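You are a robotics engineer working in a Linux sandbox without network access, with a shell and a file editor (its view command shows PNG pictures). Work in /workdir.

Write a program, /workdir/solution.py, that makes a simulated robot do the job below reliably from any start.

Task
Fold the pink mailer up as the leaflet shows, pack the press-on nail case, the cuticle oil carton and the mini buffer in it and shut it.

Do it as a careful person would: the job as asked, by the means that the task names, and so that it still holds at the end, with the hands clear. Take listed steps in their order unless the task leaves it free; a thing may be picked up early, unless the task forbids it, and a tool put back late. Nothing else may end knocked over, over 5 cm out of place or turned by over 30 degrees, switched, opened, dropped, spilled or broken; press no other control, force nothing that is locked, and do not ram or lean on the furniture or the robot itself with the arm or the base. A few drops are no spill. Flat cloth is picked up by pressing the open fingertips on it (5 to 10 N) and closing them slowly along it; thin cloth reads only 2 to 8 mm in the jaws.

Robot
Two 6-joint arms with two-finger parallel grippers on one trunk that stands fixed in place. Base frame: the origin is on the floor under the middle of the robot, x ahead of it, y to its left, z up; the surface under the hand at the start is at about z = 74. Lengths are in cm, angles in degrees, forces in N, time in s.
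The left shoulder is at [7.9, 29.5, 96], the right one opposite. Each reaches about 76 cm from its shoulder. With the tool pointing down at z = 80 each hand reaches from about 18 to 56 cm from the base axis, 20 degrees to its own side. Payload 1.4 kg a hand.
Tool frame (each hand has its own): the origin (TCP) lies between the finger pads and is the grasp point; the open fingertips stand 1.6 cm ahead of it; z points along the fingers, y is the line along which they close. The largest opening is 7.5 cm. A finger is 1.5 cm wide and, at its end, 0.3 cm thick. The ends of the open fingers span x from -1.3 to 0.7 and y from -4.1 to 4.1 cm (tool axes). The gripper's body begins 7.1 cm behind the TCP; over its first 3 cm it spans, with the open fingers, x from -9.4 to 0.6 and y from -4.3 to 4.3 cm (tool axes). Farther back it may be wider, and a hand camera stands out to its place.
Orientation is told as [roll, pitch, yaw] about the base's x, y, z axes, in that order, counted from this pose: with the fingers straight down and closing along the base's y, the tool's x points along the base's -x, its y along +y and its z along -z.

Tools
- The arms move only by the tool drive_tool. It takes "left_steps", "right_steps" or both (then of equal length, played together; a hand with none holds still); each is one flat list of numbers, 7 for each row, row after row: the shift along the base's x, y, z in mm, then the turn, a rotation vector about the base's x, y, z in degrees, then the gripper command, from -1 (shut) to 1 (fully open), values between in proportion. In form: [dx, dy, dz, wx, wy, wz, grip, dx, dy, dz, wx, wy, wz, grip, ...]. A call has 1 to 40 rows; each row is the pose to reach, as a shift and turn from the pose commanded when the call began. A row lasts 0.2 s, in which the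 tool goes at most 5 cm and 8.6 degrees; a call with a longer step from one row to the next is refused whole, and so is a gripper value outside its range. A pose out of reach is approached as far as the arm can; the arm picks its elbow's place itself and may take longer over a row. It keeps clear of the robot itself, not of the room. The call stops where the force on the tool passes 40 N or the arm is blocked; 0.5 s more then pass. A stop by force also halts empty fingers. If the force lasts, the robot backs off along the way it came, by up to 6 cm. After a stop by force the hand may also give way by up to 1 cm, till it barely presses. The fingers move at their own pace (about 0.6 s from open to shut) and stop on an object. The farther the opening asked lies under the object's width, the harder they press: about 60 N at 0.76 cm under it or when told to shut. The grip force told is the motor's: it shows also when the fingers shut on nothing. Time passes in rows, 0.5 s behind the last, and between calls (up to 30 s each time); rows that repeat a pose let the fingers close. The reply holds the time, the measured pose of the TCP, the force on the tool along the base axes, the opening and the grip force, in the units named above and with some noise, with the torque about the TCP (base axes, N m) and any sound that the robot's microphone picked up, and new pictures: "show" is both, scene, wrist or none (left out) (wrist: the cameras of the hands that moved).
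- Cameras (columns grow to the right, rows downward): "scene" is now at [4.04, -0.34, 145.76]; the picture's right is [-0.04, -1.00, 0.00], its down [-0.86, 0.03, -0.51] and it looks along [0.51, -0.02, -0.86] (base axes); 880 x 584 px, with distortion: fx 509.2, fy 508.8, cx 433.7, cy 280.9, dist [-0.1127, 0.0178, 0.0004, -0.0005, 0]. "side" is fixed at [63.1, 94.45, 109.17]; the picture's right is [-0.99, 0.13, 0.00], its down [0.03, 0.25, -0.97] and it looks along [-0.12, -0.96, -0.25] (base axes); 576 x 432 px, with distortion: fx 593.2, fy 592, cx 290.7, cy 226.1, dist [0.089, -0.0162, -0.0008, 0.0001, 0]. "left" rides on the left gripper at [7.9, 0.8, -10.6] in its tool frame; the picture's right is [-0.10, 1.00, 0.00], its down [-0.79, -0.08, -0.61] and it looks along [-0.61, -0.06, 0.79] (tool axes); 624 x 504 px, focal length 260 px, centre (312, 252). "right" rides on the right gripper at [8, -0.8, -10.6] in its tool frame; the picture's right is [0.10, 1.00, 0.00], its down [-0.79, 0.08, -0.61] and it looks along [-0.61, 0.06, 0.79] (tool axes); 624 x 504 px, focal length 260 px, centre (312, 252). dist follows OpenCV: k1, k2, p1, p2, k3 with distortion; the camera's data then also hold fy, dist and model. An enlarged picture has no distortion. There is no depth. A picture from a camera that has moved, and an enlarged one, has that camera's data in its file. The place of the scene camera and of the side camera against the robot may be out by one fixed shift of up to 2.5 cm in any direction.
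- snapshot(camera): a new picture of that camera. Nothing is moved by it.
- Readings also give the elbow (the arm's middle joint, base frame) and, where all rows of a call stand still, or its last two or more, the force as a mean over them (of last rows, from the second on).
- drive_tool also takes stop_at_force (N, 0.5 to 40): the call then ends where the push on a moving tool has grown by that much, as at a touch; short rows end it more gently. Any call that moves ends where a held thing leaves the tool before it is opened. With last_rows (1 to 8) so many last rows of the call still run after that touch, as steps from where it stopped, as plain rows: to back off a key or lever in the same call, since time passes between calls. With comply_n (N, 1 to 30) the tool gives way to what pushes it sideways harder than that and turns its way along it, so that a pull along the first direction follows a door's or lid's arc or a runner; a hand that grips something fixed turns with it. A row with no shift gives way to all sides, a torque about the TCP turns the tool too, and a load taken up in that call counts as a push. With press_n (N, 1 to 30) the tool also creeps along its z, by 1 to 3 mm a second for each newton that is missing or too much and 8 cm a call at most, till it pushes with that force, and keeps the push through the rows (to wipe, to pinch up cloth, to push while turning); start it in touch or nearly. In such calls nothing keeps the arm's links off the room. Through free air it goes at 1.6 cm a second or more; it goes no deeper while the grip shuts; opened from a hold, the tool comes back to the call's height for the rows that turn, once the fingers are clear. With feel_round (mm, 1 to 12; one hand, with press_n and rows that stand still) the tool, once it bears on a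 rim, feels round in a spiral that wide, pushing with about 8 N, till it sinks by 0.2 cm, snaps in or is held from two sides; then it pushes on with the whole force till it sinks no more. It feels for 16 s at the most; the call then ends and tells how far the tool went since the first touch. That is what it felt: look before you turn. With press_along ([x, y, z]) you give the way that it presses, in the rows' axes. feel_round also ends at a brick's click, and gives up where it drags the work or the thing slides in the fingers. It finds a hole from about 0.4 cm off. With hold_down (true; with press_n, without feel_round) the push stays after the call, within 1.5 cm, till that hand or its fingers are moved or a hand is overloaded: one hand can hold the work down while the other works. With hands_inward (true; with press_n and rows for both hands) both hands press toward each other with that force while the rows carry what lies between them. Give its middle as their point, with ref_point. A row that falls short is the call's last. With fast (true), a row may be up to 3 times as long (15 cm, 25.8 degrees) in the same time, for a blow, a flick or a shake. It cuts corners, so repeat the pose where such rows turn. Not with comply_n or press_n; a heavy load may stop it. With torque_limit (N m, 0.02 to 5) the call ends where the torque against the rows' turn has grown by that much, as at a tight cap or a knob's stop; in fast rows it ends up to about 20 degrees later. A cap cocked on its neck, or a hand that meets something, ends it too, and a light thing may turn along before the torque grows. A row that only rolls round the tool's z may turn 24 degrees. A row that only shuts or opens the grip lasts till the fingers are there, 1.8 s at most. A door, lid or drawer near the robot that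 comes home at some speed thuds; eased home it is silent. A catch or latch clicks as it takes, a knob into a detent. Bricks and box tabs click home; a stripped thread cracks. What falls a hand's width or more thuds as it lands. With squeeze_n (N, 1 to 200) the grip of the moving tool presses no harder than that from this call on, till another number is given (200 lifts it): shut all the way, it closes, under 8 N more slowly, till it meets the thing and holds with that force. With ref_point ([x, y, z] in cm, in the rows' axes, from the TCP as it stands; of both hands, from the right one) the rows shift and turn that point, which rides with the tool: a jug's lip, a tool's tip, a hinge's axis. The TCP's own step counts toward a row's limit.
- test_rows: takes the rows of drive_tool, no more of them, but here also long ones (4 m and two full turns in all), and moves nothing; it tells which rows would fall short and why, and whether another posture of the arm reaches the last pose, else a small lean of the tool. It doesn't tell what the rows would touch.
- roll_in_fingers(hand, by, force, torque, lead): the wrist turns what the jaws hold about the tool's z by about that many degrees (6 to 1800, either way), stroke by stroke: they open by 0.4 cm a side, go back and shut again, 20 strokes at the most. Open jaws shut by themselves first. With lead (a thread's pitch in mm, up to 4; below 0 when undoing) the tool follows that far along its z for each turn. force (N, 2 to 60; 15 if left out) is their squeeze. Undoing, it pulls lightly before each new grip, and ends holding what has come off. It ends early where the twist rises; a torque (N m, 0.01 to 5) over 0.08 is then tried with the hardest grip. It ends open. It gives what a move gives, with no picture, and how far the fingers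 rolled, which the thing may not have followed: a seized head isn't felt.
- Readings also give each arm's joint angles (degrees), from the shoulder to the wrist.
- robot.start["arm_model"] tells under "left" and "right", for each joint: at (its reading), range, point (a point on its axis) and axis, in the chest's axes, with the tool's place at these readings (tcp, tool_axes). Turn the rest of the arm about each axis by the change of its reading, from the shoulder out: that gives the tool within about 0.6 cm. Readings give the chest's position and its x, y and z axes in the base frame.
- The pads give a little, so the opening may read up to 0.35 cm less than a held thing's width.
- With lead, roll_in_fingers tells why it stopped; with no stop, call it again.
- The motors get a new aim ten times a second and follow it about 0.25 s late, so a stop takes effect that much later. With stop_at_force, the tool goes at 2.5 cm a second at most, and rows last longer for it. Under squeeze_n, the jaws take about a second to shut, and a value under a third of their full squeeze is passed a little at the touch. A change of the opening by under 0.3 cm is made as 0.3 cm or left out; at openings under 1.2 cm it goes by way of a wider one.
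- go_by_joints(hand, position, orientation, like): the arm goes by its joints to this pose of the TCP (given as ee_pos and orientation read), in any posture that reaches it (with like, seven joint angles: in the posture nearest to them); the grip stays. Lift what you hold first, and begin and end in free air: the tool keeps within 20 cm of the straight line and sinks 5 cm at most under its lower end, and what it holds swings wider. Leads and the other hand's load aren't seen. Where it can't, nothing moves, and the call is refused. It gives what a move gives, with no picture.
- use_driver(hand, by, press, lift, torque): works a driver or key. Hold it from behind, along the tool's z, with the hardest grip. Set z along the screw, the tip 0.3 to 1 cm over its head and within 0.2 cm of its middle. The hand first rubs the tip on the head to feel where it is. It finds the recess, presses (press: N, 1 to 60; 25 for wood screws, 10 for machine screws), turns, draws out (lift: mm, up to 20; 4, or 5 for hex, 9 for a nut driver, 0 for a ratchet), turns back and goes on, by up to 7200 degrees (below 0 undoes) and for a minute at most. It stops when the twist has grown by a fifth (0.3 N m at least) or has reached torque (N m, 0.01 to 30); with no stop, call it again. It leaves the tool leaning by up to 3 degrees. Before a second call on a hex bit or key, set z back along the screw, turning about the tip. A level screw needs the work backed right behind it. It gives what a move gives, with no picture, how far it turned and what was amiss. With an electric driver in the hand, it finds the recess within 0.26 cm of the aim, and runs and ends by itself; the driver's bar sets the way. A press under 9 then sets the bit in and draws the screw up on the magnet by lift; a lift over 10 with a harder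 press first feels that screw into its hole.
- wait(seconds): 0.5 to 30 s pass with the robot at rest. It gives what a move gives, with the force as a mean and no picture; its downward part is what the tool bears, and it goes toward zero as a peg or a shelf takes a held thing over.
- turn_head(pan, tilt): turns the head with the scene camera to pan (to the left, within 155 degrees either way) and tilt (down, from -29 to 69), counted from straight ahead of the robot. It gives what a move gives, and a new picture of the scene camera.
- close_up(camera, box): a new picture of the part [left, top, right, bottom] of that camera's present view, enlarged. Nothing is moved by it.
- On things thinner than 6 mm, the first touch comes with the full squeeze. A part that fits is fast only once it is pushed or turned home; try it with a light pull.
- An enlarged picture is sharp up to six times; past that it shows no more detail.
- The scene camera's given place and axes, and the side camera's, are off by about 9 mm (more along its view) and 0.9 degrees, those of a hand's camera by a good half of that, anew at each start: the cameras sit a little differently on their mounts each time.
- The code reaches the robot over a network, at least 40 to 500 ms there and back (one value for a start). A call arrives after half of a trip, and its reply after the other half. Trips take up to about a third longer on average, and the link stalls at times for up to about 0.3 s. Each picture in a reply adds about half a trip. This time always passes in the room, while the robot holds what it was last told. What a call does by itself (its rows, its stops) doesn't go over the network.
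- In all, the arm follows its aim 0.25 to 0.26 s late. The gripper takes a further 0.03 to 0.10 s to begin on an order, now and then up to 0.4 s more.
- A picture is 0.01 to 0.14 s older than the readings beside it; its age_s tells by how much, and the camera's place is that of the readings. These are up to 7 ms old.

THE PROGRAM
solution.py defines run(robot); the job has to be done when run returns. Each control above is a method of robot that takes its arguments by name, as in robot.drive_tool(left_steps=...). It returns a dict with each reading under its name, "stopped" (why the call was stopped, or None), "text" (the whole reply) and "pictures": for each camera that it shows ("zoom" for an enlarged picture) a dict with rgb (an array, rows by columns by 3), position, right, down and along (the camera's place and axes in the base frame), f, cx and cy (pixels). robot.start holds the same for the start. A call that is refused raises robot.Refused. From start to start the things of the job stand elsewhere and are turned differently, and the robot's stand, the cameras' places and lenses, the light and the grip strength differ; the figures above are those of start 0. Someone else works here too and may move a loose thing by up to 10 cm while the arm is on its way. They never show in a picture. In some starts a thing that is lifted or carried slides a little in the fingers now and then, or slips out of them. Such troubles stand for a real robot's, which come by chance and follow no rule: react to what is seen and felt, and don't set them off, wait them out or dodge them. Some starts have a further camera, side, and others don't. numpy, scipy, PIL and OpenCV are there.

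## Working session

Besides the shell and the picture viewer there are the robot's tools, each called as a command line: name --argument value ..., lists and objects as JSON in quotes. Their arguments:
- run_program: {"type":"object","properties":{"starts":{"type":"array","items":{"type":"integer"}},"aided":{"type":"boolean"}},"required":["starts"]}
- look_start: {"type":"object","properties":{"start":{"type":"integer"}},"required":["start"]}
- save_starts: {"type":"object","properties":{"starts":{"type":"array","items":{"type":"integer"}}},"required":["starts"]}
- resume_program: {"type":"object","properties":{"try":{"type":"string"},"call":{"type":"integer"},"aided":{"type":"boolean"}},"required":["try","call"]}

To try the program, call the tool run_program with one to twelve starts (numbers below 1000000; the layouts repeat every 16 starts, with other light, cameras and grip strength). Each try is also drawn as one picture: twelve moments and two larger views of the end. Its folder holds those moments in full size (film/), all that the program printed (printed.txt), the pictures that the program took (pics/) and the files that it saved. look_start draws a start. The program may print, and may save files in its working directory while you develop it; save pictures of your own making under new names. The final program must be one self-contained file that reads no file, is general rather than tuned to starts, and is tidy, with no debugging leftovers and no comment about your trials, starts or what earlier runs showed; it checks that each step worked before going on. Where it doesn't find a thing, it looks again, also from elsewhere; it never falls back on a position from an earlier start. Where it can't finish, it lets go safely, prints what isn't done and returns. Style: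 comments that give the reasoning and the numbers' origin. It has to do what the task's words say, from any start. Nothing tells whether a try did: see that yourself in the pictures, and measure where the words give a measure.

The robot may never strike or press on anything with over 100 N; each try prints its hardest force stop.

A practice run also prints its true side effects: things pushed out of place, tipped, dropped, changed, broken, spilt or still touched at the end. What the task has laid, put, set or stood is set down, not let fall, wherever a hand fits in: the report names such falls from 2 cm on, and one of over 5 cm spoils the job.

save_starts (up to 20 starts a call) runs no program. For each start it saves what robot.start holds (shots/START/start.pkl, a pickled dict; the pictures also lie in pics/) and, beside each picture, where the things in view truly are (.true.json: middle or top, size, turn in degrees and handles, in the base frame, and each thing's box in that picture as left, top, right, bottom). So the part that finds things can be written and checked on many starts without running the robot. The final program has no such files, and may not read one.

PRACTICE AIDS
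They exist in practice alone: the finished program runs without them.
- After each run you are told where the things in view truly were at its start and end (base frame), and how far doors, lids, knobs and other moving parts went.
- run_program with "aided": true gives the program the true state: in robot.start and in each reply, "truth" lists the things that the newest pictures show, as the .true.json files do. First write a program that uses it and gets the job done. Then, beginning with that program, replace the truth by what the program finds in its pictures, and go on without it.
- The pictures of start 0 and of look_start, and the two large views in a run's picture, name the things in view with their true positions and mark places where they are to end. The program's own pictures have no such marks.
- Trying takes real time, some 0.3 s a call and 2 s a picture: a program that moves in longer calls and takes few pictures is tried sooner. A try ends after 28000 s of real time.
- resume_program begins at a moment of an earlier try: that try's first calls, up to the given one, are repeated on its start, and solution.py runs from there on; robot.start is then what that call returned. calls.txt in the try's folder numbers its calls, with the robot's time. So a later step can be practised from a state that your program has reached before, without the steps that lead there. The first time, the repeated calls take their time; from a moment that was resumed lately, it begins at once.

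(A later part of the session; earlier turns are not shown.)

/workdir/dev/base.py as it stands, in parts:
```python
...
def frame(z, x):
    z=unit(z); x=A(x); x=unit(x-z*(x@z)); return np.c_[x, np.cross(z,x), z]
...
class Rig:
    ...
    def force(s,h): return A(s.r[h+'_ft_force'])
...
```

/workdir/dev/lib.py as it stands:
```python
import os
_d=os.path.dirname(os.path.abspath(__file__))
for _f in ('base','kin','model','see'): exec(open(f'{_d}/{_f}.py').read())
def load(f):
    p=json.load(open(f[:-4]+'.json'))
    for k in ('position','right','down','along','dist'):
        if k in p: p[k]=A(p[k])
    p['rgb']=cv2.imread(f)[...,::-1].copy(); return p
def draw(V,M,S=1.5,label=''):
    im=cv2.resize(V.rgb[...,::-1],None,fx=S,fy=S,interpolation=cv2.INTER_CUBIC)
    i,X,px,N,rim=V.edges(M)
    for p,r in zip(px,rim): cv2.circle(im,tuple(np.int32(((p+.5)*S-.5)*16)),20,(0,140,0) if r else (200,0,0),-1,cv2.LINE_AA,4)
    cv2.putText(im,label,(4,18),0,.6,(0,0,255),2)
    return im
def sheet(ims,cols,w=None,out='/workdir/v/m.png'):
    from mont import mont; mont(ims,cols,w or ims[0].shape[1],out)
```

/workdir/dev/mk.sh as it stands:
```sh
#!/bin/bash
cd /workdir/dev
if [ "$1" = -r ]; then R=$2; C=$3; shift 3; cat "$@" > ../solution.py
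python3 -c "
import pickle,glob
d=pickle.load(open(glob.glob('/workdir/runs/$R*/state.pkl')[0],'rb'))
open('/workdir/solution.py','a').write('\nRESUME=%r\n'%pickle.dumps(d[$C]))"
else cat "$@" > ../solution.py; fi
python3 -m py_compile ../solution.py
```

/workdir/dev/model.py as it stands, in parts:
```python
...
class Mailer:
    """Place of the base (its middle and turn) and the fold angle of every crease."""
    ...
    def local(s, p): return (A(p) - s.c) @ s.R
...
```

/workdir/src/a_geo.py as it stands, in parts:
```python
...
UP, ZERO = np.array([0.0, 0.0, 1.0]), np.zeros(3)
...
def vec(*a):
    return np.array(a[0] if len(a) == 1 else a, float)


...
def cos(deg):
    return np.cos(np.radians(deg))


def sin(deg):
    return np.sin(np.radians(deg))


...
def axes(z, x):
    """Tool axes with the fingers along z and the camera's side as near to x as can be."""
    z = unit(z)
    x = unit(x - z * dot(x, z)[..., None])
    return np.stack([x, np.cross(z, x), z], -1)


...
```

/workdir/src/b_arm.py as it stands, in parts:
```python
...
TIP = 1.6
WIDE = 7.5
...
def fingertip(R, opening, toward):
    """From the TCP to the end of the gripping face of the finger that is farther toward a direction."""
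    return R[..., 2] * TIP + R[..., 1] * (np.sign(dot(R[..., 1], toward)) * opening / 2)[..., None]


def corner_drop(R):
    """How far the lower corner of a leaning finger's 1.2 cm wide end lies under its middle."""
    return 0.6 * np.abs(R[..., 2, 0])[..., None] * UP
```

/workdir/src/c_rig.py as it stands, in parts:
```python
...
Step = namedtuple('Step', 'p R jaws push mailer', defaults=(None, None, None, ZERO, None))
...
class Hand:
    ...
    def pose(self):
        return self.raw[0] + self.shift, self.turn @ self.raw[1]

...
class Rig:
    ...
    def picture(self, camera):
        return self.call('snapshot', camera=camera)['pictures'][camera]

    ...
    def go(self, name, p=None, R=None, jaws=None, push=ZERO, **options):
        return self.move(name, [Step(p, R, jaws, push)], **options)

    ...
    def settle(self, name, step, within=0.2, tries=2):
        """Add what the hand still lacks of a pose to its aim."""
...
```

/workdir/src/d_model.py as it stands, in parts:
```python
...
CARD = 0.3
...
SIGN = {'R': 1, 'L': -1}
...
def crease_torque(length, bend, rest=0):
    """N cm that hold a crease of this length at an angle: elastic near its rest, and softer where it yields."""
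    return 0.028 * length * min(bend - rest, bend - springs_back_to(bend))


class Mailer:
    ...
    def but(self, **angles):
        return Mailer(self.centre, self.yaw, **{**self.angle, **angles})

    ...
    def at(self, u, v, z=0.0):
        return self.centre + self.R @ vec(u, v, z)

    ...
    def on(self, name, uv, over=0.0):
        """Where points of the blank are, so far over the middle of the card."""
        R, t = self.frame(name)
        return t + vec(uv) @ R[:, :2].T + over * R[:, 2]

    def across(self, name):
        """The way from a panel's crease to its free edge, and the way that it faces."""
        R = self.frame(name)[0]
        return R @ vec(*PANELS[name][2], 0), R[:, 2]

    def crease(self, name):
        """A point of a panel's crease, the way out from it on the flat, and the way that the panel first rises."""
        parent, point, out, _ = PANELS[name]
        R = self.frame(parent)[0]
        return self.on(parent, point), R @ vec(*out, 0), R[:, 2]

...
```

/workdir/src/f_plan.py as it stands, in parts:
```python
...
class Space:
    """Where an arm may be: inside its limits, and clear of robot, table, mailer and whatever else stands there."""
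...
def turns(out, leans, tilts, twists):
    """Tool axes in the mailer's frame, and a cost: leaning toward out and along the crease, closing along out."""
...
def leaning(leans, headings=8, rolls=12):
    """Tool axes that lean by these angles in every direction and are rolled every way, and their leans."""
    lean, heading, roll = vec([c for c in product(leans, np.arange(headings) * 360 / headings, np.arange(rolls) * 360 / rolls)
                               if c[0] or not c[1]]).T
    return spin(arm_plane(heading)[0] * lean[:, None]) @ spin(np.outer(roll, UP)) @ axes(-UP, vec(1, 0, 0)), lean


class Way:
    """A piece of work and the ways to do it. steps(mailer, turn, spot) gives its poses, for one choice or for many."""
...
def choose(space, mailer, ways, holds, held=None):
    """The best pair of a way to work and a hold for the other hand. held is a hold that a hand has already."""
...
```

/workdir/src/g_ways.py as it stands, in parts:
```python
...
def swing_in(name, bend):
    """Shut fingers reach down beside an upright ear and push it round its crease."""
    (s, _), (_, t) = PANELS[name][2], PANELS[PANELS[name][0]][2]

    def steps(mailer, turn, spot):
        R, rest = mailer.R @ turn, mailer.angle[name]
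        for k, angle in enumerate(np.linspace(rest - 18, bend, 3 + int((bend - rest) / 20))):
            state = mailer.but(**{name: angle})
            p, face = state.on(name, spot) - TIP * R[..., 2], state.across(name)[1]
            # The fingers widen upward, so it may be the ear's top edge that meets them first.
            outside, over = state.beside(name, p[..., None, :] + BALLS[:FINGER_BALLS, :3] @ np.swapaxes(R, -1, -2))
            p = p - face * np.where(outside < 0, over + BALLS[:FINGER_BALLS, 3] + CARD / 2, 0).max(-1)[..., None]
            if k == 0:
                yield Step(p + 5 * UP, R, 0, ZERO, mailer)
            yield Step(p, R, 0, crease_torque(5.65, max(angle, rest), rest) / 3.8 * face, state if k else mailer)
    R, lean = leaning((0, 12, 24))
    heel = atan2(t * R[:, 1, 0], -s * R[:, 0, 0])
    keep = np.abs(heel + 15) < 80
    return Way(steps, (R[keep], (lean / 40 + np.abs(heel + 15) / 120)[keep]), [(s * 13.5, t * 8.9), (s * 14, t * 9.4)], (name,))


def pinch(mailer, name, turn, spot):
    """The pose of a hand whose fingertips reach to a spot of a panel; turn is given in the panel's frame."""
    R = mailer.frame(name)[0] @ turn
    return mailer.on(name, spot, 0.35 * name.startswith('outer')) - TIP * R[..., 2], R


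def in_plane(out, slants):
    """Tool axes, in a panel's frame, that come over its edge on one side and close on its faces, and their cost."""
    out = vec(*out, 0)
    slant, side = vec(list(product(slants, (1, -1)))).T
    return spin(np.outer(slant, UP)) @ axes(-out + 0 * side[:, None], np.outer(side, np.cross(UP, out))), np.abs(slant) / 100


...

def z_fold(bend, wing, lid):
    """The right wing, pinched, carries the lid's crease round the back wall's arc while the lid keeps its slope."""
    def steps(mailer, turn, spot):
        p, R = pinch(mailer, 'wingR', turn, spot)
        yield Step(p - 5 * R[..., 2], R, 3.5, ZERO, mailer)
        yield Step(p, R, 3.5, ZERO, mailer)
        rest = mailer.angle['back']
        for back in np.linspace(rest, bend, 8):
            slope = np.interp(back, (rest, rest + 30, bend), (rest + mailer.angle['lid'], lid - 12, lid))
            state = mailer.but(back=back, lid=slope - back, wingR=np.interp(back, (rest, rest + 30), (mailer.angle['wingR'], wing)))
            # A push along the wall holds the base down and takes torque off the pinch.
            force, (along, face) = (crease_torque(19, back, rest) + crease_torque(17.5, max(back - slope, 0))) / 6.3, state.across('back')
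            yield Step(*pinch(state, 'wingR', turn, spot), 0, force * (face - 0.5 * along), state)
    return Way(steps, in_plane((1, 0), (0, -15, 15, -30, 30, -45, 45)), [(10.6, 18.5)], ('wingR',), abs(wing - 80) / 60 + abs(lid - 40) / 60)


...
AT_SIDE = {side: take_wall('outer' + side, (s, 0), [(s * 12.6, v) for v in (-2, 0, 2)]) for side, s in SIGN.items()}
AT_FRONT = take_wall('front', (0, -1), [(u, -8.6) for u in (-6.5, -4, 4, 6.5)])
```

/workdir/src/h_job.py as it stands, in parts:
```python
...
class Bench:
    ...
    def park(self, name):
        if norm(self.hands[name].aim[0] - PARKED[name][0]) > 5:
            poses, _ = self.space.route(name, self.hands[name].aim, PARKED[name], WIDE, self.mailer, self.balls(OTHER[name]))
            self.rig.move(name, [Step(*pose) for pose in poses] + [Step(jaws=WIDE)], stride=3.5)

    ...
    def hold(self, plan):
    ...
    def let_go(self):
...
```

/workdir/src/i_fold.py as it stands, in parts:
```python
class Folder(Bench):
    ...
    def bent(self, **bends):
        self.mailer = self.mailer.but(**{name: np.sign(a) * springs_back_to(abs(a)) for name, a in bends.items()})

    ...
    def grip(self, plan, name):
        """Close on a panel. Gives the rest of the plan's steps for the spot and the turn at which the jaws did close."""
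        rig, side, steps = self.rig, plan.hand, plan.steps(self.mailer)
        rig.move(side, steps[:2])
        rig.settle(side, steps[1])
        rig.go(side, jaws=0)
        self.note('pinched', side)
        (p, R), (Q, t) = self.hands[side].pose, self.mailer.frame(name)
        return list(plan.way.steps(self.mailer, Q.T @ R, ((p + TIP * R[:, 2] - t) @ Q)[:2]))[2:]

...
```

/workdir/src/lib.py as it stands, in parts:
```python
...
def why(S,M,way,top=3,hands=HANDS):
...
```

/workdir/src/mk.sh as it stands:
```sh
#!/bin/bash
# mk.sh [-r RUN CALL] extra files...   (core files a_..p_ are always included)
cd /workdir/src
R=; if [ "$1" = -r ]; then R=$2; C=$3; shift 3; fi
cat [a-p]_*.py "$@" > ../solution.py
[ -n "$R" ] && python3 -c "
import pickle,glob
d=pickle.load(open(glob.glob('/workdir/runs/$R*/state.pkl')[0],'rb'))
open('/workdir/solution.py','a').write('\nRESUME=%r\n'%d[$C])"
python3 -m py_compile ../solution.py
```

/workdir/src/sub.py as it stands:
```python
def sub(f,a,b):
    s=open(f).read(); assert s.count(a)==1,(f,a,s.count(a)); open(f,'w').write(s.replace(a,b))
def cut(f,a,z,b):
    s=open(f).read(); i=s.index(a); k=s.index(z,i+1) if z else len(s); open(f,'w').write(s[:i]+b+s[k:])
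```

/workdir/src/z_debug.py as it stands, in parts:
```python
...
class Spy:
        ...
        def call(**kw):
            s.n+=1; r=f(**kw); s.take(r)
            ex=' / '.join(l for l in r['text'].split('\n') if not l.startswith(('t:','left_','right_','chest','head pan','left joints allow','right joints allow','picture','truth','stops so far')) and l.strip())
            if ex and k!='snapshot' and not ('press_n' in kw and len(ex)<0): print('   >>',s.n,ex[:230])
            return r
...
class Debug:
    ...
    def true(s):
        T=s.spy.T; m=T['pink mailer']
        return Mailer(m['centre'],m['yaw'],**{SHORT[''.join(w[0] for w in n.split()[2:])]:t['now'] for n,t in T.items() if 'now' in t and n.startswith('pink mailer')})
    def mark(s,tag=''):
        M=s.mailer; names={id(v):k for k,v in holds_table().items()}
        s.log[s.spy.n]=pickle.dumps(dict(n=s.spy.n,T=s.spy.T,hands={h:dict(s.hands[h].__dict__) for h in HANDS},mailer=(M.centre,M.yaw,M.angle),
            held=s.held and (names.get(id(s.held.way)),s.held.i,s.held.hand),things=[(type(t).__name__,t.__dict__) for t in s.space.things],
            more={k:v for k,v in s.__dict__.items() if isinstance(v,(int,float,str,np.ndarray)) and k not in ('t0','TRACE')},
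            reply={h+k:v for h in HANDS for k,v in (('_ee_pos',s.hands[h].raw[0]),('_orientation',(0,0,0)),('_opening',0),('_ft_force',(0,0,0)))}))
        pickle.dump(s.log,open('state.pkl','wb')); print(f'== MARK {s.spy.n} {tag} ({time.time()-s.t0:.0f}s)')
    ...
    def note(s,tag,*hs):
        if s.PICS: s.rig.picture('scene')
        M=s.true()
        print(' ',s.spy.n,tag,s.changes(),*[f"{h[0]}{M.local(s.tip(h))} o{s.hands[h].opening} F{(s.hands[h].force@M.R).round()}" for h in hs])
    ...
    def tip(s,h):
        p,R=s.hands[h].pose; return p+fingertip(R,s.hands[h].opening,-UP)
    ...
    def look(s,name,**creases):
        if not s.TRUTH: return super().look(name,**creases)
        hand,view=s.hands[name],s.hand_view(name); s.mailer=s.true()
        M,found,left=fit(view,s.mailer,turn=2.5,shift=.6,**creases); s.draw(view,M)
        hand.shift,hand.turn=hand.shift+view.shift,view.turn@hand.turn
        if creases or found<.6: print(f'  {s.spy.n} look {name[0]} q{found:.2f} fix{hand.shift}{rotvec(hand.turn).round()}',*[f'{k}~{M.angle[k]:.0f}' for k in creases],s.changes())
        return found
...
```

resume_program --try "081_start3" --call 448 --aided true

```text
start 3: the program ran to its end; ended at 735 s after 14 calls; force stops 0; side effects: nail mailer right inner is still touched; nail mailer left side is still touched; nail mailer left inner is still touched; picture: runs/082_start3/film.png
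truly, at the start (base frame, cm): pink mailer middle [39.0, -27.4, 74.1], turned -127.0 degrees; press-on nail case middle [49.9, 13.0, 75.2], turned -179.0 degrees; pink mailer inside top [39.3, -27.7, 74.3], turned -127.0 degrees; cuticle oil carton middle [49.8, 20.2, 75.2], turned -179.0 degrees; mini buffer middle [49.7, 25.8, 75.2], turned -179.0 degrees; pink mailer left front ear middle [39.2, -12.4, 74.1], turned to -0.0 degrees (shut 90.0, open 0.0); pink mailer front wall middle [31.8, -21.9, 74.1], turned to 0.0 degrees (shut 90.0, open 0.0); pink mailer left outer wall middle [46.8, -17.1, 74.1], turned to -0.0 degrees (shut 90.0, open 0.0); pink mailer left wall top middle [49.0, -14.3, 74.1], turned to 0.0 degrees (shut 90.0, open 0.0); pink mailer right front ear middle [24.5, -31.6, 74.1], turned to -0.0 degrees (shut 90.0, open 0.0); pink mailer left inner wall middle [51.0, -11.6, 74.1], turned to 0.0 degrees (shut 90.0, open 0.0); pink mailer right outer wall middle [31.1, -37.8, 74.1], turned to -0.0 degrees (shut 90.0, open 0.0); pink mailer left back ear middle [53.4, -23.2, 74.1], turned to 0.0 degrees (shut 90.0, open 0.0); pink mailer back wall middle [46.2, -32.9, 74.1], turned to -0.0 degrees (shut 90.0, open 0.0); pink mailer right wall top middle [29.0, -40.5, 74.1], turned to 0.0 degrees (shut 90.0, open 0.0); pink mailer right inner wall middle [26.9, -43.3, 74.1], turned to 0.0 degrees (shut 90.0, open 0.0)
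truly, at the end (base frame, cm): pink mailer middle [38.0, -12.9, 74.2], turned -92.0 degrees; press-on nail case middle [49.6, 13.7, 75.2], turned 178.0 degrees; pink mailer inside top [38.4, -12.9, 74.3], turned -92.0 degrees; cuticle oil carton middle [49.8, 20.9, 75.2], turned 178.0 degrees; mini buffer middle [49.9, 26.5, 75.2], turned 178.0 degrees; pink mailer right inner wall middle [37.8, -20.9, 77.7], turned to 72.1 degrees (shut 90.0, open 0.0); pink mailer left inner wall middle [38.3, -3.7, 77.5], turned to 101.8 degrees (shut 90.0, open 0.0); pink mailer left outer wall middle [38.3, -3.0, 77.3], turned to 89.7 degrees (shut 90.0, open 0.0); pink mailer left back ear middle [41.8, -3.5, 77.4], turned to 89.5 degrees (shut 90.0, open 0.0); pink mailer right outer wall middle [37.7, -22.8, 77.3], turned to 88.6 degrees (shut 90.0, open 0.0); pink mailer right front ear middle [34.3, -22.3, 77.4], turned to 89.4 degrees (shut 90.0, open 0.0); pink mailer left wall top middle [38.3, -3.3, 80.5], turned to 78.5 degrees (shut 90.0, open 0.0); pink mailer right wall top middle [37.7, -22.5, 80.5], turned to 86.4 degrees (shut 90.0, open 0.0); pink mailer right back ear middle [41.3, -22.5, 77.4], turned to 89.3 degrees (shut 90.0, open 0.0); pink mailer left front ear middle [34.9, -3.2, 77.3], turned to 89.5 degrees (shut 90.0, open 0.0); pink mailer front wall middle [31.9, -12.7, 77.3], turned to 86.3 degrees (shut 90.0, open 0.0)
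truly, parts that move: pink mailer left front ear turns from 90 (shut) to 0 (open) degrees: -0 at the start, -0 to 89.6 on the way, 89.5 at the end; pink mailer front wall turns from 90 (shut) to 0 (open) degrees: 0 at the start, 0 to 86.4 on the way, 86.3 at the end; pink mailer left outer wall turns from 90 (shut) to 0 (open) degrees: -0 at the start, -0 to 90 on the way, 89.7 at the end; pink mailer left wall top turns from 90 (shut) to 0 (open) degrees: 0 at the start, 0 to 78.8 on the way, 78.5 at the end; pink mailer right front ear turns from 90 (shut) to 0 (open) degrees: -0 at the start, -0 to 90 on the way, 89.4 at the end; pink mailer left inner wall turns from 90 (shut) to 0 (open) degrees: 0 at the start, 0 to 103.1 on the way, 101.8 at the end; pink mailer right outer wall turns from 90 (shut) to 0 (open) degrees: -0 at the start, -0 to 90.4 on the way, 88.6 at the end; pink mailer left back ear turns from 90 (shut) to 0 (open) degrees: 0 at the start, 0 to 89.6 on the way, 89.5 at the end
deep [89.1, 97.3, 62.7] [10.  -1.3  1.9] 2.62 [-0. -6.  4.] False
8 [89.1, 94.8, 67.3] [10.  -1.3  1.9] 2.36 [ 0. -7.  4.] False
15 [89.1, 92.7, 70.3] [10.  -1.3  1.9] 2.28 [ 2. -5.  4.] False
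down [89.0, 92.2, 70.9] [10.  -1.3  1.9] 2.28 [ 0. -1.  8.] False
25 [89.1, 87.8, 77.2] [ 9.9 -1.4  1.9] 2.13 [ 1. -1. 10.] False
down [89.0, 87.1, 78.2] [10.  -1.4  1.9] 2.09 [ 2. -1. 23.] False
open [88.6, 86.4, 72.1] [10.2 -1.3  1.6] 3.08 [-0. -0. -4.] False
taken dict_keys(['stopped', 'text', 'taken', 'truth', 'pictures'])
== MARK 462 x (42s)
```

```bash
cd /workdir/src; cat > x1.py <<'EOF'
class Job(Debug,Folder): pass
def run(robot):
    j=Job(robot); rig=j.rig; h='right'; H=j.hands[h]; M=j.true()
    def n(t):
        txt=rig.reply['text']; g=rig.reply['right_grasp_force']; rig.picture(h); T=j.true(); print(t,[round(T.angle[k+'R'],1) for k in ('outer','top','inner')],T.local(j.tip(h)),H.opening,g,(H.force@T.R).round(), 'click' in txt)
    R=H.pose[1]; p=M.at(9.47,-1.6,1.6)-TIP*R[:,2]
    rig.go(h,p,R,jaws=2.6,stride=.5); n('deep')
    rig.go(h,jaws=0,rest=4); n('full')
    for f in (25,12,6):
        rig.go(h,jaws=0,squeeze_n=f,rest=4); n(f)
    rig.go(h,p-.6*UP,rest=2); n('down')
    rig.go(h,p,jaws=3,squeeze_n=200,rest=3); n('open')
    rig.go(h,p-7*R[:,2]); j.look(h,outerR=8,topR=8,innerR=8); j.mark('sideR')
    j.let_go(); j.park('left'); j.park('right'); j.note('end'); j.mark('parked')
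    j.rig.call('close_up',camera='scene',box=[380,220,660,440])
EOF
./mk.sh -r 081 448 z_debug.py x1.py
```

```text
(no output)
```

resume_program --try "081_start3" --call 448 --aided true

```text
start 3: the program ran to its end; ended at 760 s after 23 calls; force stops 0; side effects: none; picture: runs/083_start3/film.png
truly, at the start (base frame, cm): pink mailer middle [39.0, -27.4, 74.1], turned -127.0 degrees; press-on nail case middle [49.9, 13.0, 75.2], turned -179.0 degrees; pink mailer inside top [39.3, -27.7, 74.3], turned -127.0 degrees; cuticle oil carton middle [49.8, 20.2, 75.2], turned -179.0 degrees; mini buffer middle [49.7, 25.8, 75.2], turned -179.0 degrees; pink mailer left front ear middle [39.2, -12.4, 74.1], turned to -0.0 degrees (shut 90.0, open 0.0); pink mailer front wall middle [31.8, -21.9, 74.1], turned to 0.0 degrees (shut 90.0, open 0.0); pink mailer left outer wall middle [46.8, -17.1, 74.1], turned to -0.0 degrees (shut 90.0, open 0.0); pink mailer left wall top middle [49.0, -14.3, 74.1], turned to 0.0 degrees (shut 90.0, open 0.0); pink mailer right front ear middle [24.5, -31.6, 74.1], turned to -0.0 degrees (shut 90.0, open 0.0); pink mailer left inner wall middle [51.0, -11.6, 74.1], turned to 0.0 degrees (shut 90.0, open 0.0); pink mailer right outer wall middle [31.1, -37.8, 74.1], turned to -0.0 degrees (shut 90.0, open 0.0); pink mailer left back ear middle [53.4, -23.2, 74.1], turned to 0.0 degrees (shut 90.0, open 0.0); pink mailer back wall middle [46.2, -32.9, 74.1], turned to -0.0 degrees (shut 90.0, open 0.0); pink mailer right wall top middle [29.0, -40.5, 74.1], turned to 0.0 degrees (shut 90.0, open 0.0); pink mailer right inner wall middle [26.9, -43.3, 74.1], turned to 0.0 degrees (shut 90.0, open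 0.0)
truly, at the end (base frame, cm): pink mailer middle [38.1, -12.8, 74.1], turned -92.0 degrees; press-on nail case middle [49.6, 13.7, 75.2], turned 178.0 degrees; pink mailer inside top [38.5, -12.8, 74.3], turned -92.0 degrees; cuticle oil carton middle [49.8, 20.9, 75.2], turned 178.0 degrees; mini buffer middle [49.9, 26.5, 75.2], turned 178.0 degrees
truly, parts that move: pink mailer left front ear turns from 90 (shut) to 0 (open) degrees: -0 at the start, -0 to 89.5 on the way, 89.5 at the end; pink mailer front wall turns from 90 (shut) to 0 (open) degrees: 0 at the start, 0 to 86.3 on the way, 86.2 at the end; pink mailer left outer wall turns from 90 (shut) to 0 (open) degrees: -0 at the start, -0 to 89.7 on the way, 89.6 at the end; pink mailer left wall top turns from 90 (shut) to 0 (open) degrees: 0 at the start, 0 to 78.6 on the way, 78.5 at the end; pink mailer right front ear turns from 90 (shut) to 0 (open) degrees: -0 at the start, -0 to 89.6 on the way, 89.5 at the end; pink mailer left inner wall turns from 90 (shut) to 0 (open) degrees: 0 at the start, 0 to 102 on the way, 100.7 at the end; pink mailer right outer wall turns from 90 (shut) to 0 (open) degrees: -0 at the start, -0 to 90 on the way, 89.7 at the end; pink mailer left back ear turns from 90 (shut) to 0 (open) degrees: 0 at the start, 0 to 89.5 on the way, 89.5 at the end
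deep [89.1, 97.3, 62.7] [10.  -1.3  1.9] 2.62 2.1 [-0. -6.  4.] False
full [90.0, 68.3, 111.7] [ 9.8 -1.5  2. ] 0.87 52.7 [ 2. -7.  6.] False
25 [90.0, 68.3, 111.7] [ 9.8 -1.5  2. ] 0.87 25.1 [ 2. -6.  5.] False
12 [90.0, 68.3, 111.7] [ 9.8 -1.5  2. ] 0.91 13.3 [ 2. -6.  4.] False
6 [90.0, 68.3, 111.6] [ 9.8 -1.5  2. ] 0.91 7.0 [ 2. -6.  4.] False
down [89.9, 71.2, 108.8] [ 9.8 -1.5  1.9] 0.91 7.5 [ 1. -0. 10.] False
open [89.8, 73.0, 106.0] [10.9 -1.4  1.7] 3.04 0.0 [ 1. -1. -4.] False
  464 look r q0.85 fix[-0.4  0.4  0.3][ 3. -7. -0.] outerR~89 topR~73 innerR~105 [ 38.1 -12.8]-92 topR=74 innerR=106
== MARK 464 sideR (51s)
  470 end [ 38.1 -12.8]-92 
== MARK 470 parked (78s)
   >> 471 2.52 times; it has an f, cx and cy of its own
```

```bash
cd /workdir/src; cat > x1.py <<'EOF'
class Job(Debug,Folder): pass
def run(robot):
    j=Job(robot); rig=j.rig; h='right'; H=j.hands[h]; M=j.true()
    def n(t):
        txt=rig.reply['text']; rig.picture(h); T=j.true(); print(t,[round(T.angle[k+'R'],1) for k in ('outer','top','inner')],T.local(j.tip(h)),H.opening,(H.force@T.R).round(), 'click' in txt)
    R=H.pose[1]; p=M.at(9.3,0,6.7)-TIP*R[:,2]+corner_drop(R)
    rig.go(h,p+UP,R,jaws=0,rest=3); j.look(h); rig.settle(h,Step(p+UP,R)); n('over')
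    for f in (5,10,15,20):
        rig.go(h,p,push=-f*UP,stride=.4); n(f)
    rig.go(h,p+3*UP); n('up')
    rig.go(h,M.at(0,-2,14),M.R@axes(vec(.5,0,-1),vec(1,0,0)) if 0 else R,jaws=7.5)
    rig.call('close_up',camera='left',box=[330,100,624,330])
    j.mark('x')
EOF
./mk.sh -r 083 464 z_debug.py x1.py; ls ../runs/083_start3/pics
```

```text
503_scene.json
503_scene.png
505_right.json
505_right.png
507_right.json
507_right.png
509_right.json
509_right.png
511_right.json
511_right.png
513_right.json
513_right.png
515_right.json
515_right.png
517_right.json
517_right.png
519_right.json
519_right.png
526_scene.json
526_scene.png
527_zoom.json
527_zoom.png
```

resume_program --try "083_start3" --call 464 --aided true

```text
start 3: the program ran to its end; ended at 751 s after 16 calls; force stops 0; side effects: nail mailer left side is still touched; nail mailer left inner is still touched; picture: runs/084_start3/film.png
truly, at the start (base frame, cm): pink mailer middle [39.0, -27.4, 74.1], turned -127.0 degrees; press-on nail case middle [49.9, 13.0, 75.2], turned -179.0 degrees; pink mailer inside top [39.3, -27.7, 74.3], turned -127.0 degrees; cuticle oil carton middle [49.8, 20.2, 75.2], turned -179.0 degrees; mini buffer middle [49.7, 25.8, 75.2], turned -179.0 degrees; pink mailer left front ear middle [39.2, -12.4, 74.1], turned to -0.0 degrees (shut 90.0, open 0.0); pink mailer front wall middle [31.8, -21.9, 74.1], turned to 0.0 degrees (shut 90.0, open 0.0); pink mailer left outer wall middle [46.8, -17.1, 74.1], turned to -0.0 degrees (shut 90.0, open 0.0); pink mailer left wall top middle [49.0, -14.3, 74.1], turned to 0.0 degrees (shut 90.0, open 0.0); pink mailer right front ear middle [24.5, -31.6, 74.1], turned to -0.0 degrees (shut 90.0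, open 0.0); pink mailer left inner wall middle [51.0, -11.6, 74.1], turned to 0.0 degrees (shut 90.0, open 0.0); pink mailer right outer wall middle [31.1, -37.8, 74.1], turned to -0.0 degrees (shut 90.0, open 0.0); pink mailer left back ear middle [53.4, -23.2, 74.1], turned to 0.0 degrees (shut 90.0, open 0.0); pink mailer back wall middle [46.2, -32.9, 74.1], turned to -0.0 degrees (shut 90.0, open 0.0); pink mailer right wall top middle [29.0, -40.5, 74.1], turned to 0.0 degrees (shut 90.0, open 0.0); pink mailer right inner wall middle [26.9, -43.3, 74.1], turned to 0.0 degrees (shut 90.0, open 0.0)
truly, at the end (base frame, cm): pink mailer middle [38.1, -12.8, 74.2], turned -92.0 degrees; press-on nail case middle [49.6, 13.7, 75.2], turned 178.0 degrees; pink mailer inside top [38.5, -12.8, 74.3], turned -92.0 degrees; cuticle oil carton middle [49.8, 20.9, 75.2], turned 178.0 degrees; mini buffer middle [49.9, 26.5, 75.2], turned 178.0 degrees; pink mailer left inner wall middle [38.3, -3.6, 77.5], turned to 101.7 degrees (shut 90.0, open 0.0); pink mailer left outer wall middle [38.4, -3.0, 77.3], turned to 89.8 degrees (shut 90.0, open 0.0); pink mailer left back ear middle [41.8, -3.4, 77.3], turned to 89.5 degrees (shut 90.0, open 0.0); pink mailer left wall top middle [38.4, -3.3, 80.5], turned to 78.6 degrees (shut 90.0, open 0.0); pink mailer left front ear middle [34.9, -3.2, 77.3], turned to 89.5 degrees (shut 90.0, open 0.0); pink mailer right wall top middle [37.8, -22.3, 80.4], turned to 92.5 degrees (shut 90.0, open 0.0); pink mailer right inner wall middle [37.8, -22.0, 77.3], turned to 86.9 degrees (shut 90.0, open 0.0); pink mailer right outer wall middle [37.8, -22.7, 77.3], turned to 89.5 degrees (shut 90.0, open 0.0); pink mailer right front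 ear middle [34.4, -22.2, 77.3], turned to 89.5 degrees (shut 90.0, open 0.0); pink mailer right back ear middle [41.3, -22.4, 77.3], turned to 89.5 degrees (shut 90.0, open 0.0); pink mailer back wall middle [44.2, -13.0, 77.3], turned to 86.2 degrees (shut 90.0, open 0.0)
truly, parts that move: pink mailer left front ear turns from 90 (shut) to 0 (open) degrees: -0 at the start, -0 to 89.5 on the way, 89.5 at the end; pink mailer front wall turns from 90 (shut) to 0 (open) degrees: 0 at the start, 0 to 86.3 on the way, 86.2 at the end; pink mailer left outer wall turns from 90 (shut) to 0 (open) degrees: -0 at the start, -0 to 89.8 on the way, 89.8 at the end; pink mailer left wall top turns from 90 (shut) to 0 (open) degrees: 0 at the start, 0 to 78.6 on the way, 78.6 at the end; pink mailer right front ear turns from 90 (shut) to 0 (open) degrees: -0 at the start, -0 to 90 on the way, 89.5 at the end; pink mailer left inner wall turns from 90 (shut) to 0 (open) degrees: 0 at the start, 0 to 102 on the way, 101.7 at the end; pink mailer right outer wall turns from 90 (shut) to 0 (open) degrees: -0 at the start, -0 to 90.4 on the way, 89.5 at the end; pink mailer left back ear turns from 90 (shut) to 0 (open) degrees: 0 at the start, 0 to 89.5 on the way, 89.5 at the end
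over [89.7, 74.0, 105.1] [ 9.3 -0.1  7.8] 0.0 [-2.  7. -1.] False
   >> 469 heard: click, click
5 [90.4, 80.5, 98.8] [ 9.  -0.   7.2] 0.0 [ 1.  2. 10.] True
10 [90.4, 82.6, 97.7] [ 9.  -0.   7.2] 0.0 [ 1. -0. 14.] False
15 [90.4, 89.5, 90.9] [ 9.  -0.1  7.1] 0.0 [ 2. -1. 21.] False
20 [90.4, 93.0, 87.5] [ 9.1 -0.2  7. ] 0.0 [ 1. -1. 25.] False
up [89.5, 92.5, 86.9] [8.9 0.4 9.9] 0.0 [ 1.  0. -3.] False
   >> 479 right hand out of reach, approached as far as the arm can: row 4 (row 4: the arm would meet the other arm; short by 0.6 cm and 0.0 degrees) / stopped in row 4 (left hand): the arm was blocked (arm near the other arm); the commande
   >> 480 2.12 times; it has an f, cx and cy of its own
== MARK 480 x (46s)
```

```bash
cd /workdir/src
cat > e.py <<'EOF'
from sub import *
sub('g_ways.py',"""def z_fold(bend""","""def carry(name, out, slants, spots, goals, down=0):
    \"\"\"A panel is pinched and taken through goals, each a few angles of the creases that it hangs on.\"\"\"
    def steps(mailer, turn, spot):
        p, R = pinch(mailer, name, turn, spot)
        yield Step(p - 5.5 * R[..., 2], R, 4, ZERO, mailer)
        yield Step(p, R, 4, ZERO, mailer)
        yield Step(p, R, 0, ZERO, mailer)
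        for goal in goals:
            for k in (1 / 3, 1 / 2, 1):
                mailer = mailer.but(**{n: (1 - k) * mailer.angle[n] + k * a for n, a in goal.items()})
                yield Step(*pinch(mailer, name, turn, spot), 0, -down * UP, mailer)
    return Way(steps, in_plane(out, slants), spots, (name,))


def press_top(side, force, leans):
    \"\"\"Shut fingertips stand on a finished side wall.\"\"\"
    def steps(mailer, turn, spot):
        R = mailer.R @ turn
        p = mailer.on('base', spot, 6.3 + CARD / 2) - R[..., 2] * TIP + corner_drop(R)
        yield Step(p + 3 * UP, R, 0, ZERO, mailer)
        yield Step(p + UP, R, 0, ZERO, mailer)
        yield Step(p, R, 0, -force * UP, mailer)
    return Way(steps, turns((SIGN[side], 0), leans, (0, -15, 15, -30, 30), range(0, 360, 30)), [(SIGN[side] * 9.47, 0)],
               [layer + side for layer in ('outer', 'top', 'inner', 'fear', 'bear', 'wing')])


def tuck_in():
    \"\"\"Open jaws ride on the ridge between lid and tuck flap: one finger lowers the lid, the other keeps the flap bent.\"\"\"
    def steps(mailer, turn, spot):
        R, u = mailer.R @ turn, spot * (1, 0)
        start = 180 - mailer.angle['back'] - mailer.angle['lid']
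        for k, (ajar, tuck, depth) in enumerate([(start, mailer.angle['tuck'], 4.4), (78, 72, 4.2), (62, 86, 4), (46, 97, 3.8), (33, 104, 3.4), (25, 103, 3.2), (18, 97, 2.7)]):
            state = mailer.but(lid=180 - mailer.angle['back'] - ajar, tuck=tuck)
            tip = state.on('tuck', u + (0, 23.6 + depth), -CARD / 2)
            ridge = state.crease('tuck')[0]
            below = depth * sin(tuck - ajar)
            jaws = float(np.clip(depth * cos(tuck - ajar) + max(below, 0) * cos(ajar) / sin(ajar) + 0.6, 5, WIDE))
            p = tip - fingertip(R, jaws, -mailer.v)
            if k == 0:
                yield Step(p + 4 * UP, R, jaws, ZERO, mailer)
            yield Step(p, R, jaws, state.across('tuck')[1] * crease_torque(16.3, tuck, mailer.angle['tuck']) / depth, state)
    return Way(steps, turns((0, -1), (0,), (0, -15, 15, -28, 28), (0, 180)), [(u, 0) for u in (-3, 0, 3)], ('tuck', 'lid', 'front'))


def z_fold(bend""")
sub('g_ways.py',"""    R, lean = leaning((0, 12, 24))
""","""    R, lean = leaning((0, 12, 24, 36, 48))
""")
sub('g_ways.py',"""[(s * 13.5, t * 8.9), (s * 14, t * 9.4)], (name,))""","""spots, (name,))""")
sub('g_ways.py',"""    keep = np.abs(heel + 15) < 80
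""","""    keep = np.abs(heel + 15) < 80
    spots = [(s * 12.8, 19.3)] if 'wing' in name else [(s * 13.5, t * 8.9), (s * 14, t * 9.4)]
""")
open('g_ways.py','a').write("""
SLANTS = (0, -15, 15, -30, 30, -45, 45)
AT_TUCK = carry('tuck', (0, 1), SLANTS, [(u, 25.6) for u in (-4, -2, 0, 2, 4)], [{}], 8)
RAISE_LID = carry('wingR', (1, 0), (15, 30, 45, 60), [(10.6, 19), (11, 18)], [{'lid': 0}])
BEND_TUCK = carry('tuck', (0, 1), SLANTS, [(u, 25.6) for u in (-4, 0, 4)], [{'lid': -45, 'tuck': 100}, {'lid': -10, 'tuck': 53}])
ON_TOP = {side: press_top(side, 14, (30, 40)) for side in SIGN}
""")
EOF
python3 e.py; tail -12 g_ways.py
cat > t.py <<'EOF'
from lib import *
S=Space()
for c,yaw in (((38,-13),-92),((42,-6),-90),((38,-14),-115)):
  M=Mailer(c,yaw,front=86,back=86,lid=-59,wingR=65,fearR=90,bearR=90,fearL=90,bearL=90,outerL=90,topL=90,innerL=90,outerR=90,topR=90,innerR=90)
  def t(tag,M,w,h):
    p=choose(S,M,[w],h); print(tag,p and (round(p.room,1),p.hand,(M.R.T@p.steps(M)[-1].R)[:,[2,0]].T.round(1).tolist(),p.hold and (M.R.T@p.hold.steps(M)[-1].R)[:,[2,0]].T.round(1).tolist()))
    if not p or p.room<.5: why(S,M,w,1)
  t('raise',M,RAISE_LID,[AT_SIDE['L'],AT_FRONT])
  M=M.but(lid=-9)
  t('wingL',M,swing_in('wingL',160),[AT_TUCK]); M=M.but(wingL=88)
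  t('wingR',M,swing_in('wingR',160),[AT_TUCK]); M=M.but(wingR=88)
  t('tuck',M,BEND_TUCK,[*AT_SIDE.values(),AT_FRONT]); M=M.but(lid=-15,tuck=53)
  t('close',M,tuck_in(),list(ON_TOP.values()))
EOF
python3 t.py
```

```text
BY_BACK = press_on(list(product((0, 2, 4, 6), (-2,))))
BY_FRONT = press_on(list(product((-3, 0, 3), (0, 2.5))), 17)
AWAY_FROM = {side: press_on(list(product(s * vec(-6, -3, 0), (-2, 0, 2))), 16) for side, s in SIGN.items()}
AT_SIDE = {side: take_wall('outer' + side, (s, 0), [(s * 12.6, v) for v in (-2, 0, 2)]) for side, s in SIGN.items()}
AT_FRONT = take_wall('front', (0, -1), [(u, -8.6) for u in (-6.5, -4, 4, 6.5)])

SLANTS = (0, -15, 15, -30, 30, -45, 45)
AT_TUCK = carry('tuck', (0, 1), SLANTS, [(u, 25.6) for u in (-4, -2, 0, 2, 4)], [{}], 8)
RAISE_LID = carry('wingR', (1, 0), (15, 30, 45, 60), [(10.6, 19), (11, 18)], [{'lid': 0}])
BEND_TUCK = carry('tuck', (0, 1), SLANTS, [(u, 25.6) for u in (-4, 0, 4)], [{'lid': -45, 'tuck': 100}, {'lid': -10, 'tuck': 53}])
ON_TOP = {side: press_top(side, 14, (30, 40)) for side in SIGN}
raise (np.float64(1.9), 'right', [[-0.4, 0.9, -0.3], [0.1, -0.3, -0.9]], [[0.3, 0.1, -1.0], [-1.0, 0.0, -0.3]])
wingL (np.float64(-0.5), 'left', [[-0.0, 0.2, -1.0], [0.9, -0.5, -0.1]], [[-0.7, -0.2, -0.7], [-0.7, 0.2, 0.7]])
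   l 147 z [ 0.4  0.4 -0.8] x [ 0.8 -0.5  0.2] [-12.8  19.3] wingL 1.6@1[-0  1 -5.] lid 2.5@11[-4 -1 -2.] tuck 3.0@11[-3 -3 -8.]
   r 54 z [ 0.   0.4 -0.9] x [ 1. -0.  0.] [-12.8  19.3] wingL 1.6@1[-0  1 -5.] tuck 2.1@1[  8   0 -12.] lid 2.6@1[-1 -1 -8.]
wingR None
   l 185 z [ 0.5  0.5 -0.7] x [-0.6  0.8  0.2] [12.8 19.3] wingR -0.8@1[-0 -1 -5.] reach -0.8@0 tuck -0.1@1[  8   0 -12.]
   r 105 z [-0.   0.6 -0.8] x [-0.9 -0.4 -0.3] [12.8 19.3] lid 3.7@7[-0  0  1.] wingR 3.9@1[-0 -1 -5.] tuck 4.1@7[-6  3 -8.]
tuck None
   l 39 z [ 0.7 -0.2 -0.7] x [0.7 0.2 0.7] [-4.  25.6] J6 -2.4@1 wingL -0.8@5[-0  1 -5.] tuck 1.8@5[-3 -1 -4.]
   r 30 z [-0.7 -0.2 -0.7] x [-0.7  0.2  0.7] [-4.  25.6] wingR -1.3@5[-8 -3 -8.] lid -1.0@5[-9 -1 -5.] tuck -1.0@1[ -4   0 -10.]
close (np.float64(1.0), 'right', [[-0.5, 0.0, -0.9], [-0.9, 0.0, 0.5]], [[0.5, -0.0, -0.9], [-0.0, -1.0, 0.0]])
raise (np.float64(2.5), 'right', [[-0.4, 0.9, -0.3], [0.1, -0.3, -0.9]], [[0.3, 0.1, -1.0], [-1.0, 0.0, -0.3]])
wingL None
   l 147 z [ 0.4  0.4 -0.8] x [ 0.8 -0.5  0.2] [-12.8  19.3] wingL 1.6@1[-0  1 -5.] lid 2.5@11[-4 -1 -2.] tuck 3.0@11[-3 -3 -8.]
   r 153 z [-0.   0.7 -0.7] x [ 0.9 -0.3 -0.4] [-12.8  19.3] wingL -0.7@1[-1  3 -8.] lid 0.4@1[-1 -1 -8.] tuck 0.6@1[-1 -3 -8.]
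wingR (np.float64(-0.5), 'right', [[-0.1, 0.1, -1.0], [-1.0, -0.0, 0.1]], [[0.7, -0.2, -0.7], [0.7, 0.2, 0.7]])
   l 189 z [ 0.5  0.5 -0.7] x [-0.3 -0.6 -0.7] [12.8 19.3] wingR 0.8@1[-0  1 -5.] reach 1.0@0 tuck 1.1@1[-6  3 -8.]
   r 105 z [-0.   0.6 -0.8] x [-0.9 -0.4 -0.3] [12.8 19.3] lid 3.7@7[-0  0  1.] wingR 3.9@1[-0 -1 -5.] tuck 4.1@7[-6  3 -8.]
tuck None
   l 39 z [ 0.7 -0.2 -0.7] x [0.7 0.2 0.7] [-4.  25.6] wingL -0.8@5[-0  1 -5.] J4 -0.5@0 J6 -0.3@1
   r 30 z [-0.7 -0.2 -0.7] x [-0.7  0.2  0.7] [-4.  25.6] wingR -1.3@5[-8 -3 -8.] J4 -1.1@0 lid -1.0@5[-9 -1 -5.]
close (np.float64(-0.5), 'right', [[-0.5, -0.0, -0.9], [-0.9, 0.0, 0.5]], [[0.5, 0.0, -0.9], [-0.0, -1.0, 0.0]])
   l 24 z [ 0.5  0.  -0.9] x [0.9 0.  0.5] [-3.  0.] reach -2.6@0 J6 -1.8@7 lid 1.0@7[-5  1 -4.]
   r 23 z [-0.5 -0.  -0.9] x [-0.9  0.   0.5] [3. 0.] J4 -0.5@0 lid 1.0@7[-5 -1 -4.] wingR 1.3@5[-3 -3 -8.]
raise (np.float64(2.1), 'right', [[-0.4, 0.7, -0.6], [0.2, -0.5, -0.8]], [[0.3, 0.1, -1.0], [-1.0, 0.0, -0.3]])
wingL (np.float64(1.4), 'left', [[0.4, 0.4, -0.8], [0.9, -0.1, 0.4]], [[-0.7, -0.2, -0.7], [0.7, -0.2, -0.7]])
wingR (np.float64(-0.2), 'left', [[0.5, 0.5, -0.7], [-0.8, 0.2, -0.5]], [[-0.5, -0.2, -0.8], [-0.9, 0.1, 0.5]])
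   l 187 z [ 0.5  0.5 -0.7] x [-0.8  0.2 -0.5] [12.8 19.3] reach -0.2@0 wingR 0.3@1[-0 -1 -5.] wingL 0.9@7[  8   0 -12.]
   r 105 z [ 0.   0.6 -0.8] x [-0.9 -0.4 -0.3] [12.8 19.3] J6 3.2@6 lid 3.7@7[-0  0  1.] wingR 3.9@1[-0 -1 -5.]
tuck (np.float64(0.6), 'right', [[-0.7, 0.4, -0.5], [0.7, 0.4, -0.5]], [[0.3, 0.1, -1.0], [-1.0, 0.0, -0.3]])
close (np.float64(2.5), 'right', [[-0.5, 0.0, -0.9], [0.9, 0.0, -0.5]], [[0.6, 0.0, -0.8], [0.4, -0.9, 0.3]])
```

```bash
cd /workdir/src
cat > e.py <<'EOF'
from sub import *
sub('g_ways.py',"def carry(name, out, slants, spots, goals, down=0):","def carry(name, out, slants, spots, goals, askew=0):")
sub('g_ways.py',"""        p, R = pinch(mailer, name, turn, spot)
        yield Step(p - 5.5 * R[..., 2], R, 4, ZERO, mailer)
        yield Step(p, R, 4, ZERO, mailer)
""","""        before, mailer = mailer, mailer.but(**{name: mailer.angle[name] + askew})
        p, R = pinch(mailer, name, turn, spot)
        yield Step(p - 5.5 * R[..., 2], R, 4.5 + askew / 10, ZERO, before)
        yield Step(p, R, 4.5 + askew / 10, ZERO, before)
""")
sub('g_ways.py',"0, -down * UP, mailer)\n    return Way(steps, in_plane","0, ZERO, mailer)\n    return Way(steps, in_plane")
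cut('g_ways.py',"AT_TUCK =","RAISE_LID","")
sub('g_ways.py',"{'lid': -10, 'tuck': 53}])","{'lid': -10, 'tuck': 53}], 25)\nROLL_WING = {side: carry('wing' + side, (s, 0), s * vec(15, 30, 45, 60), [(s * 11.2, 19), (s * 11.2, 18)], [{'wing' + side: 125}, {'wing' + side: 70}]) for side, s in SIGN.items()}")
sub('i_fold.py',"""self.hands[side].pose, self.mailer.frame(name)
        return""","""self.hands[side].pose, steps[2].mailer.frame(name)
        return""")
EOF
python3 e.py; tail -5 g_ways.py; cat sub.py
cat > t.py <<'EOF'
from lib import *
S=Space()
for c,yaw in (((38,-13),-92),((42,-6),-90),((38,-14),-115)):
  M=Mailer(c,yaw,front=86,back=86,lid=-59,wingR=65,fearR=90,bearR=90,fearL=90,bearL=90,outerL=90,topL=90,innerL=90,outerR=90,topR=90,innerR=90)
  def t(tag,M,w,h):
    p=choose(S,M,[w],h); print(tag,p and (round(float(p.room),1),p.hand,(M.R.T@p.steps(M)[-1].R)[:,[2,0]].T.round(1).tolist(),p.hold and (M.R.T@p.hold.steps(M)[-1].R)[:,[2,0]].T.round(1).tolist()))
    if not p or p.room<.5: why(S,M,w,2)
  M=M.but(lid=-9)
  t('wingL',M,ROLL_WING['L'],[AT_SIDE['R'],AT_FRONT]); M=M.but(wingL=70)
  t('tuck',M,BEND_TUCK,[*AT_SIDE.values(),AT_FRONT]); M=M.but(lid=-15,tuck=53)
EOF
python3 t.py
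```

```text
SLANTS = (0, -15, 15, -30, 30, -45, 45)
RAISE_LID = carry('wingR', (1, 0), (15, 30, 45, 60), [(10.6, 19), (11, 18)], [{'lid': 0}])
BEND_TUCK = carry('tuck', (0, 1), SLANTS, [(u, 25.6) for u in (-4, 0, 4)], [{'lid': -45, 'tuck': 100}, {'lid': -10, 'tuck': 53}], 25)
ROLL_WING = {side: carry('wing' + side, (s, 0), s * vec(15, 30, 45, 60), [(s * 11.2, 19), (s * 11.2, 18)], [{'wing' + side: 125}, {'wing' + side: 70}]) for side, s in SIGN.items()}
ON_TOP = {side: press_top(side, 14, (30, 40)) for side in SIGN}
def sub(f,a,b):
    s=open(f).read(); assert s.count(a)==1,(f,a,s.count(a)); open(f,'w').write(s.replace(a,b))
def cut(f,a,z,b):
    s=open(f).read(); i=s.index(a); k=s.index(z,i+1) if z else len(s); open(f,'w').write(s[:i]+b+s[k:])
wingL None
   l 1 z [ 1.  -0.1 -0.3] x [-0.3 -0.2 -0.9] [-11.2  18. ] J4 -2.6@5 front 2.1@5[  8   0 -12.] J5 2.3@0
   l 5 z [ 0.9 -0.1 -0.5] x [-0.5 -0.2 -0.8] [-11.2  18. ] reach -2.6@5 tuck 2.0@5[-8 -3 -8.] wingL 2.5@5[-3  1 -4.]
   r 13 z [ 0.5 -0.2 -0.8] x [-0.9 -0.1 -0.5] [-11.2  18. ] reach -17.7@0 J4 -3.7@3 tuck -1.9@3[-9 -1 -5.]
   r 12 z [ 0.5 -0.2 -0.8] x [-0.9 -0.1 -0.5] [-11.2  19. ] reach -18.5@0 J4 -3.8@3 tuck -1.8@7[-6 -1 -5.]
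tuck (1.9, 'left', [[0.5, 0.5, -0.7], [-0.9, 0.3, -0.4]], [[-0.5, 0.1, -0.9], [0.9, 0.0, -0.5]])
wingL (0.5, 'left', [[0.3, 0.8, -0.5], [-0.1, -0.5, -0.9]], [[-0.7, 0.0, -0.7], [0.7, 0.0, -0.7]])
tuck (1.9, 'left', [[0.5, 0.5, -0.7], [-0.9, 0.3, -0.4]], [[-0.5, 0.1, -0.9], [0.9, 0.0, -0.5]])
wingL None
   l 3 z [ 1.  -0.1 -0.3] x [0.3 0.2 0.9] [-11.2  18. ] reach -12.7@0 J6 -12.5@8 innerL 0.9@4[-9  1 -5.]
   l 7 z [ 0.9 -0.1 -0.5] x [0.5 0.2 0.8] [-11.2  18. ] J6 -12.9@8 reach -12.2@0 wingL 3.3@8[-0  1 -5.]
   r 13 z [ 0.5 -0.2 -0.8] x [-0.9 -0.1 -0.5] [-11.2  18. ] reach -19.6@0 J4 -4.6@3 tuck -1.9@3[-9 -1 -5.]
   r 12 z [ 0.5 -0.2 -0.8] x [-0.9 -0.1 -0.5] [-11.2  19. ] reach -20.2@0 J4 -4.8@3 tuck -1.8@7[-6 -1 -5.]
tuck (2.0, 'right', [[-0.7, 0.4, -0.5], [0.7, 0.4, -0.5]], [[0.3, 0.1, -1.0], [-1.0, 0.0, -0.3]])
```

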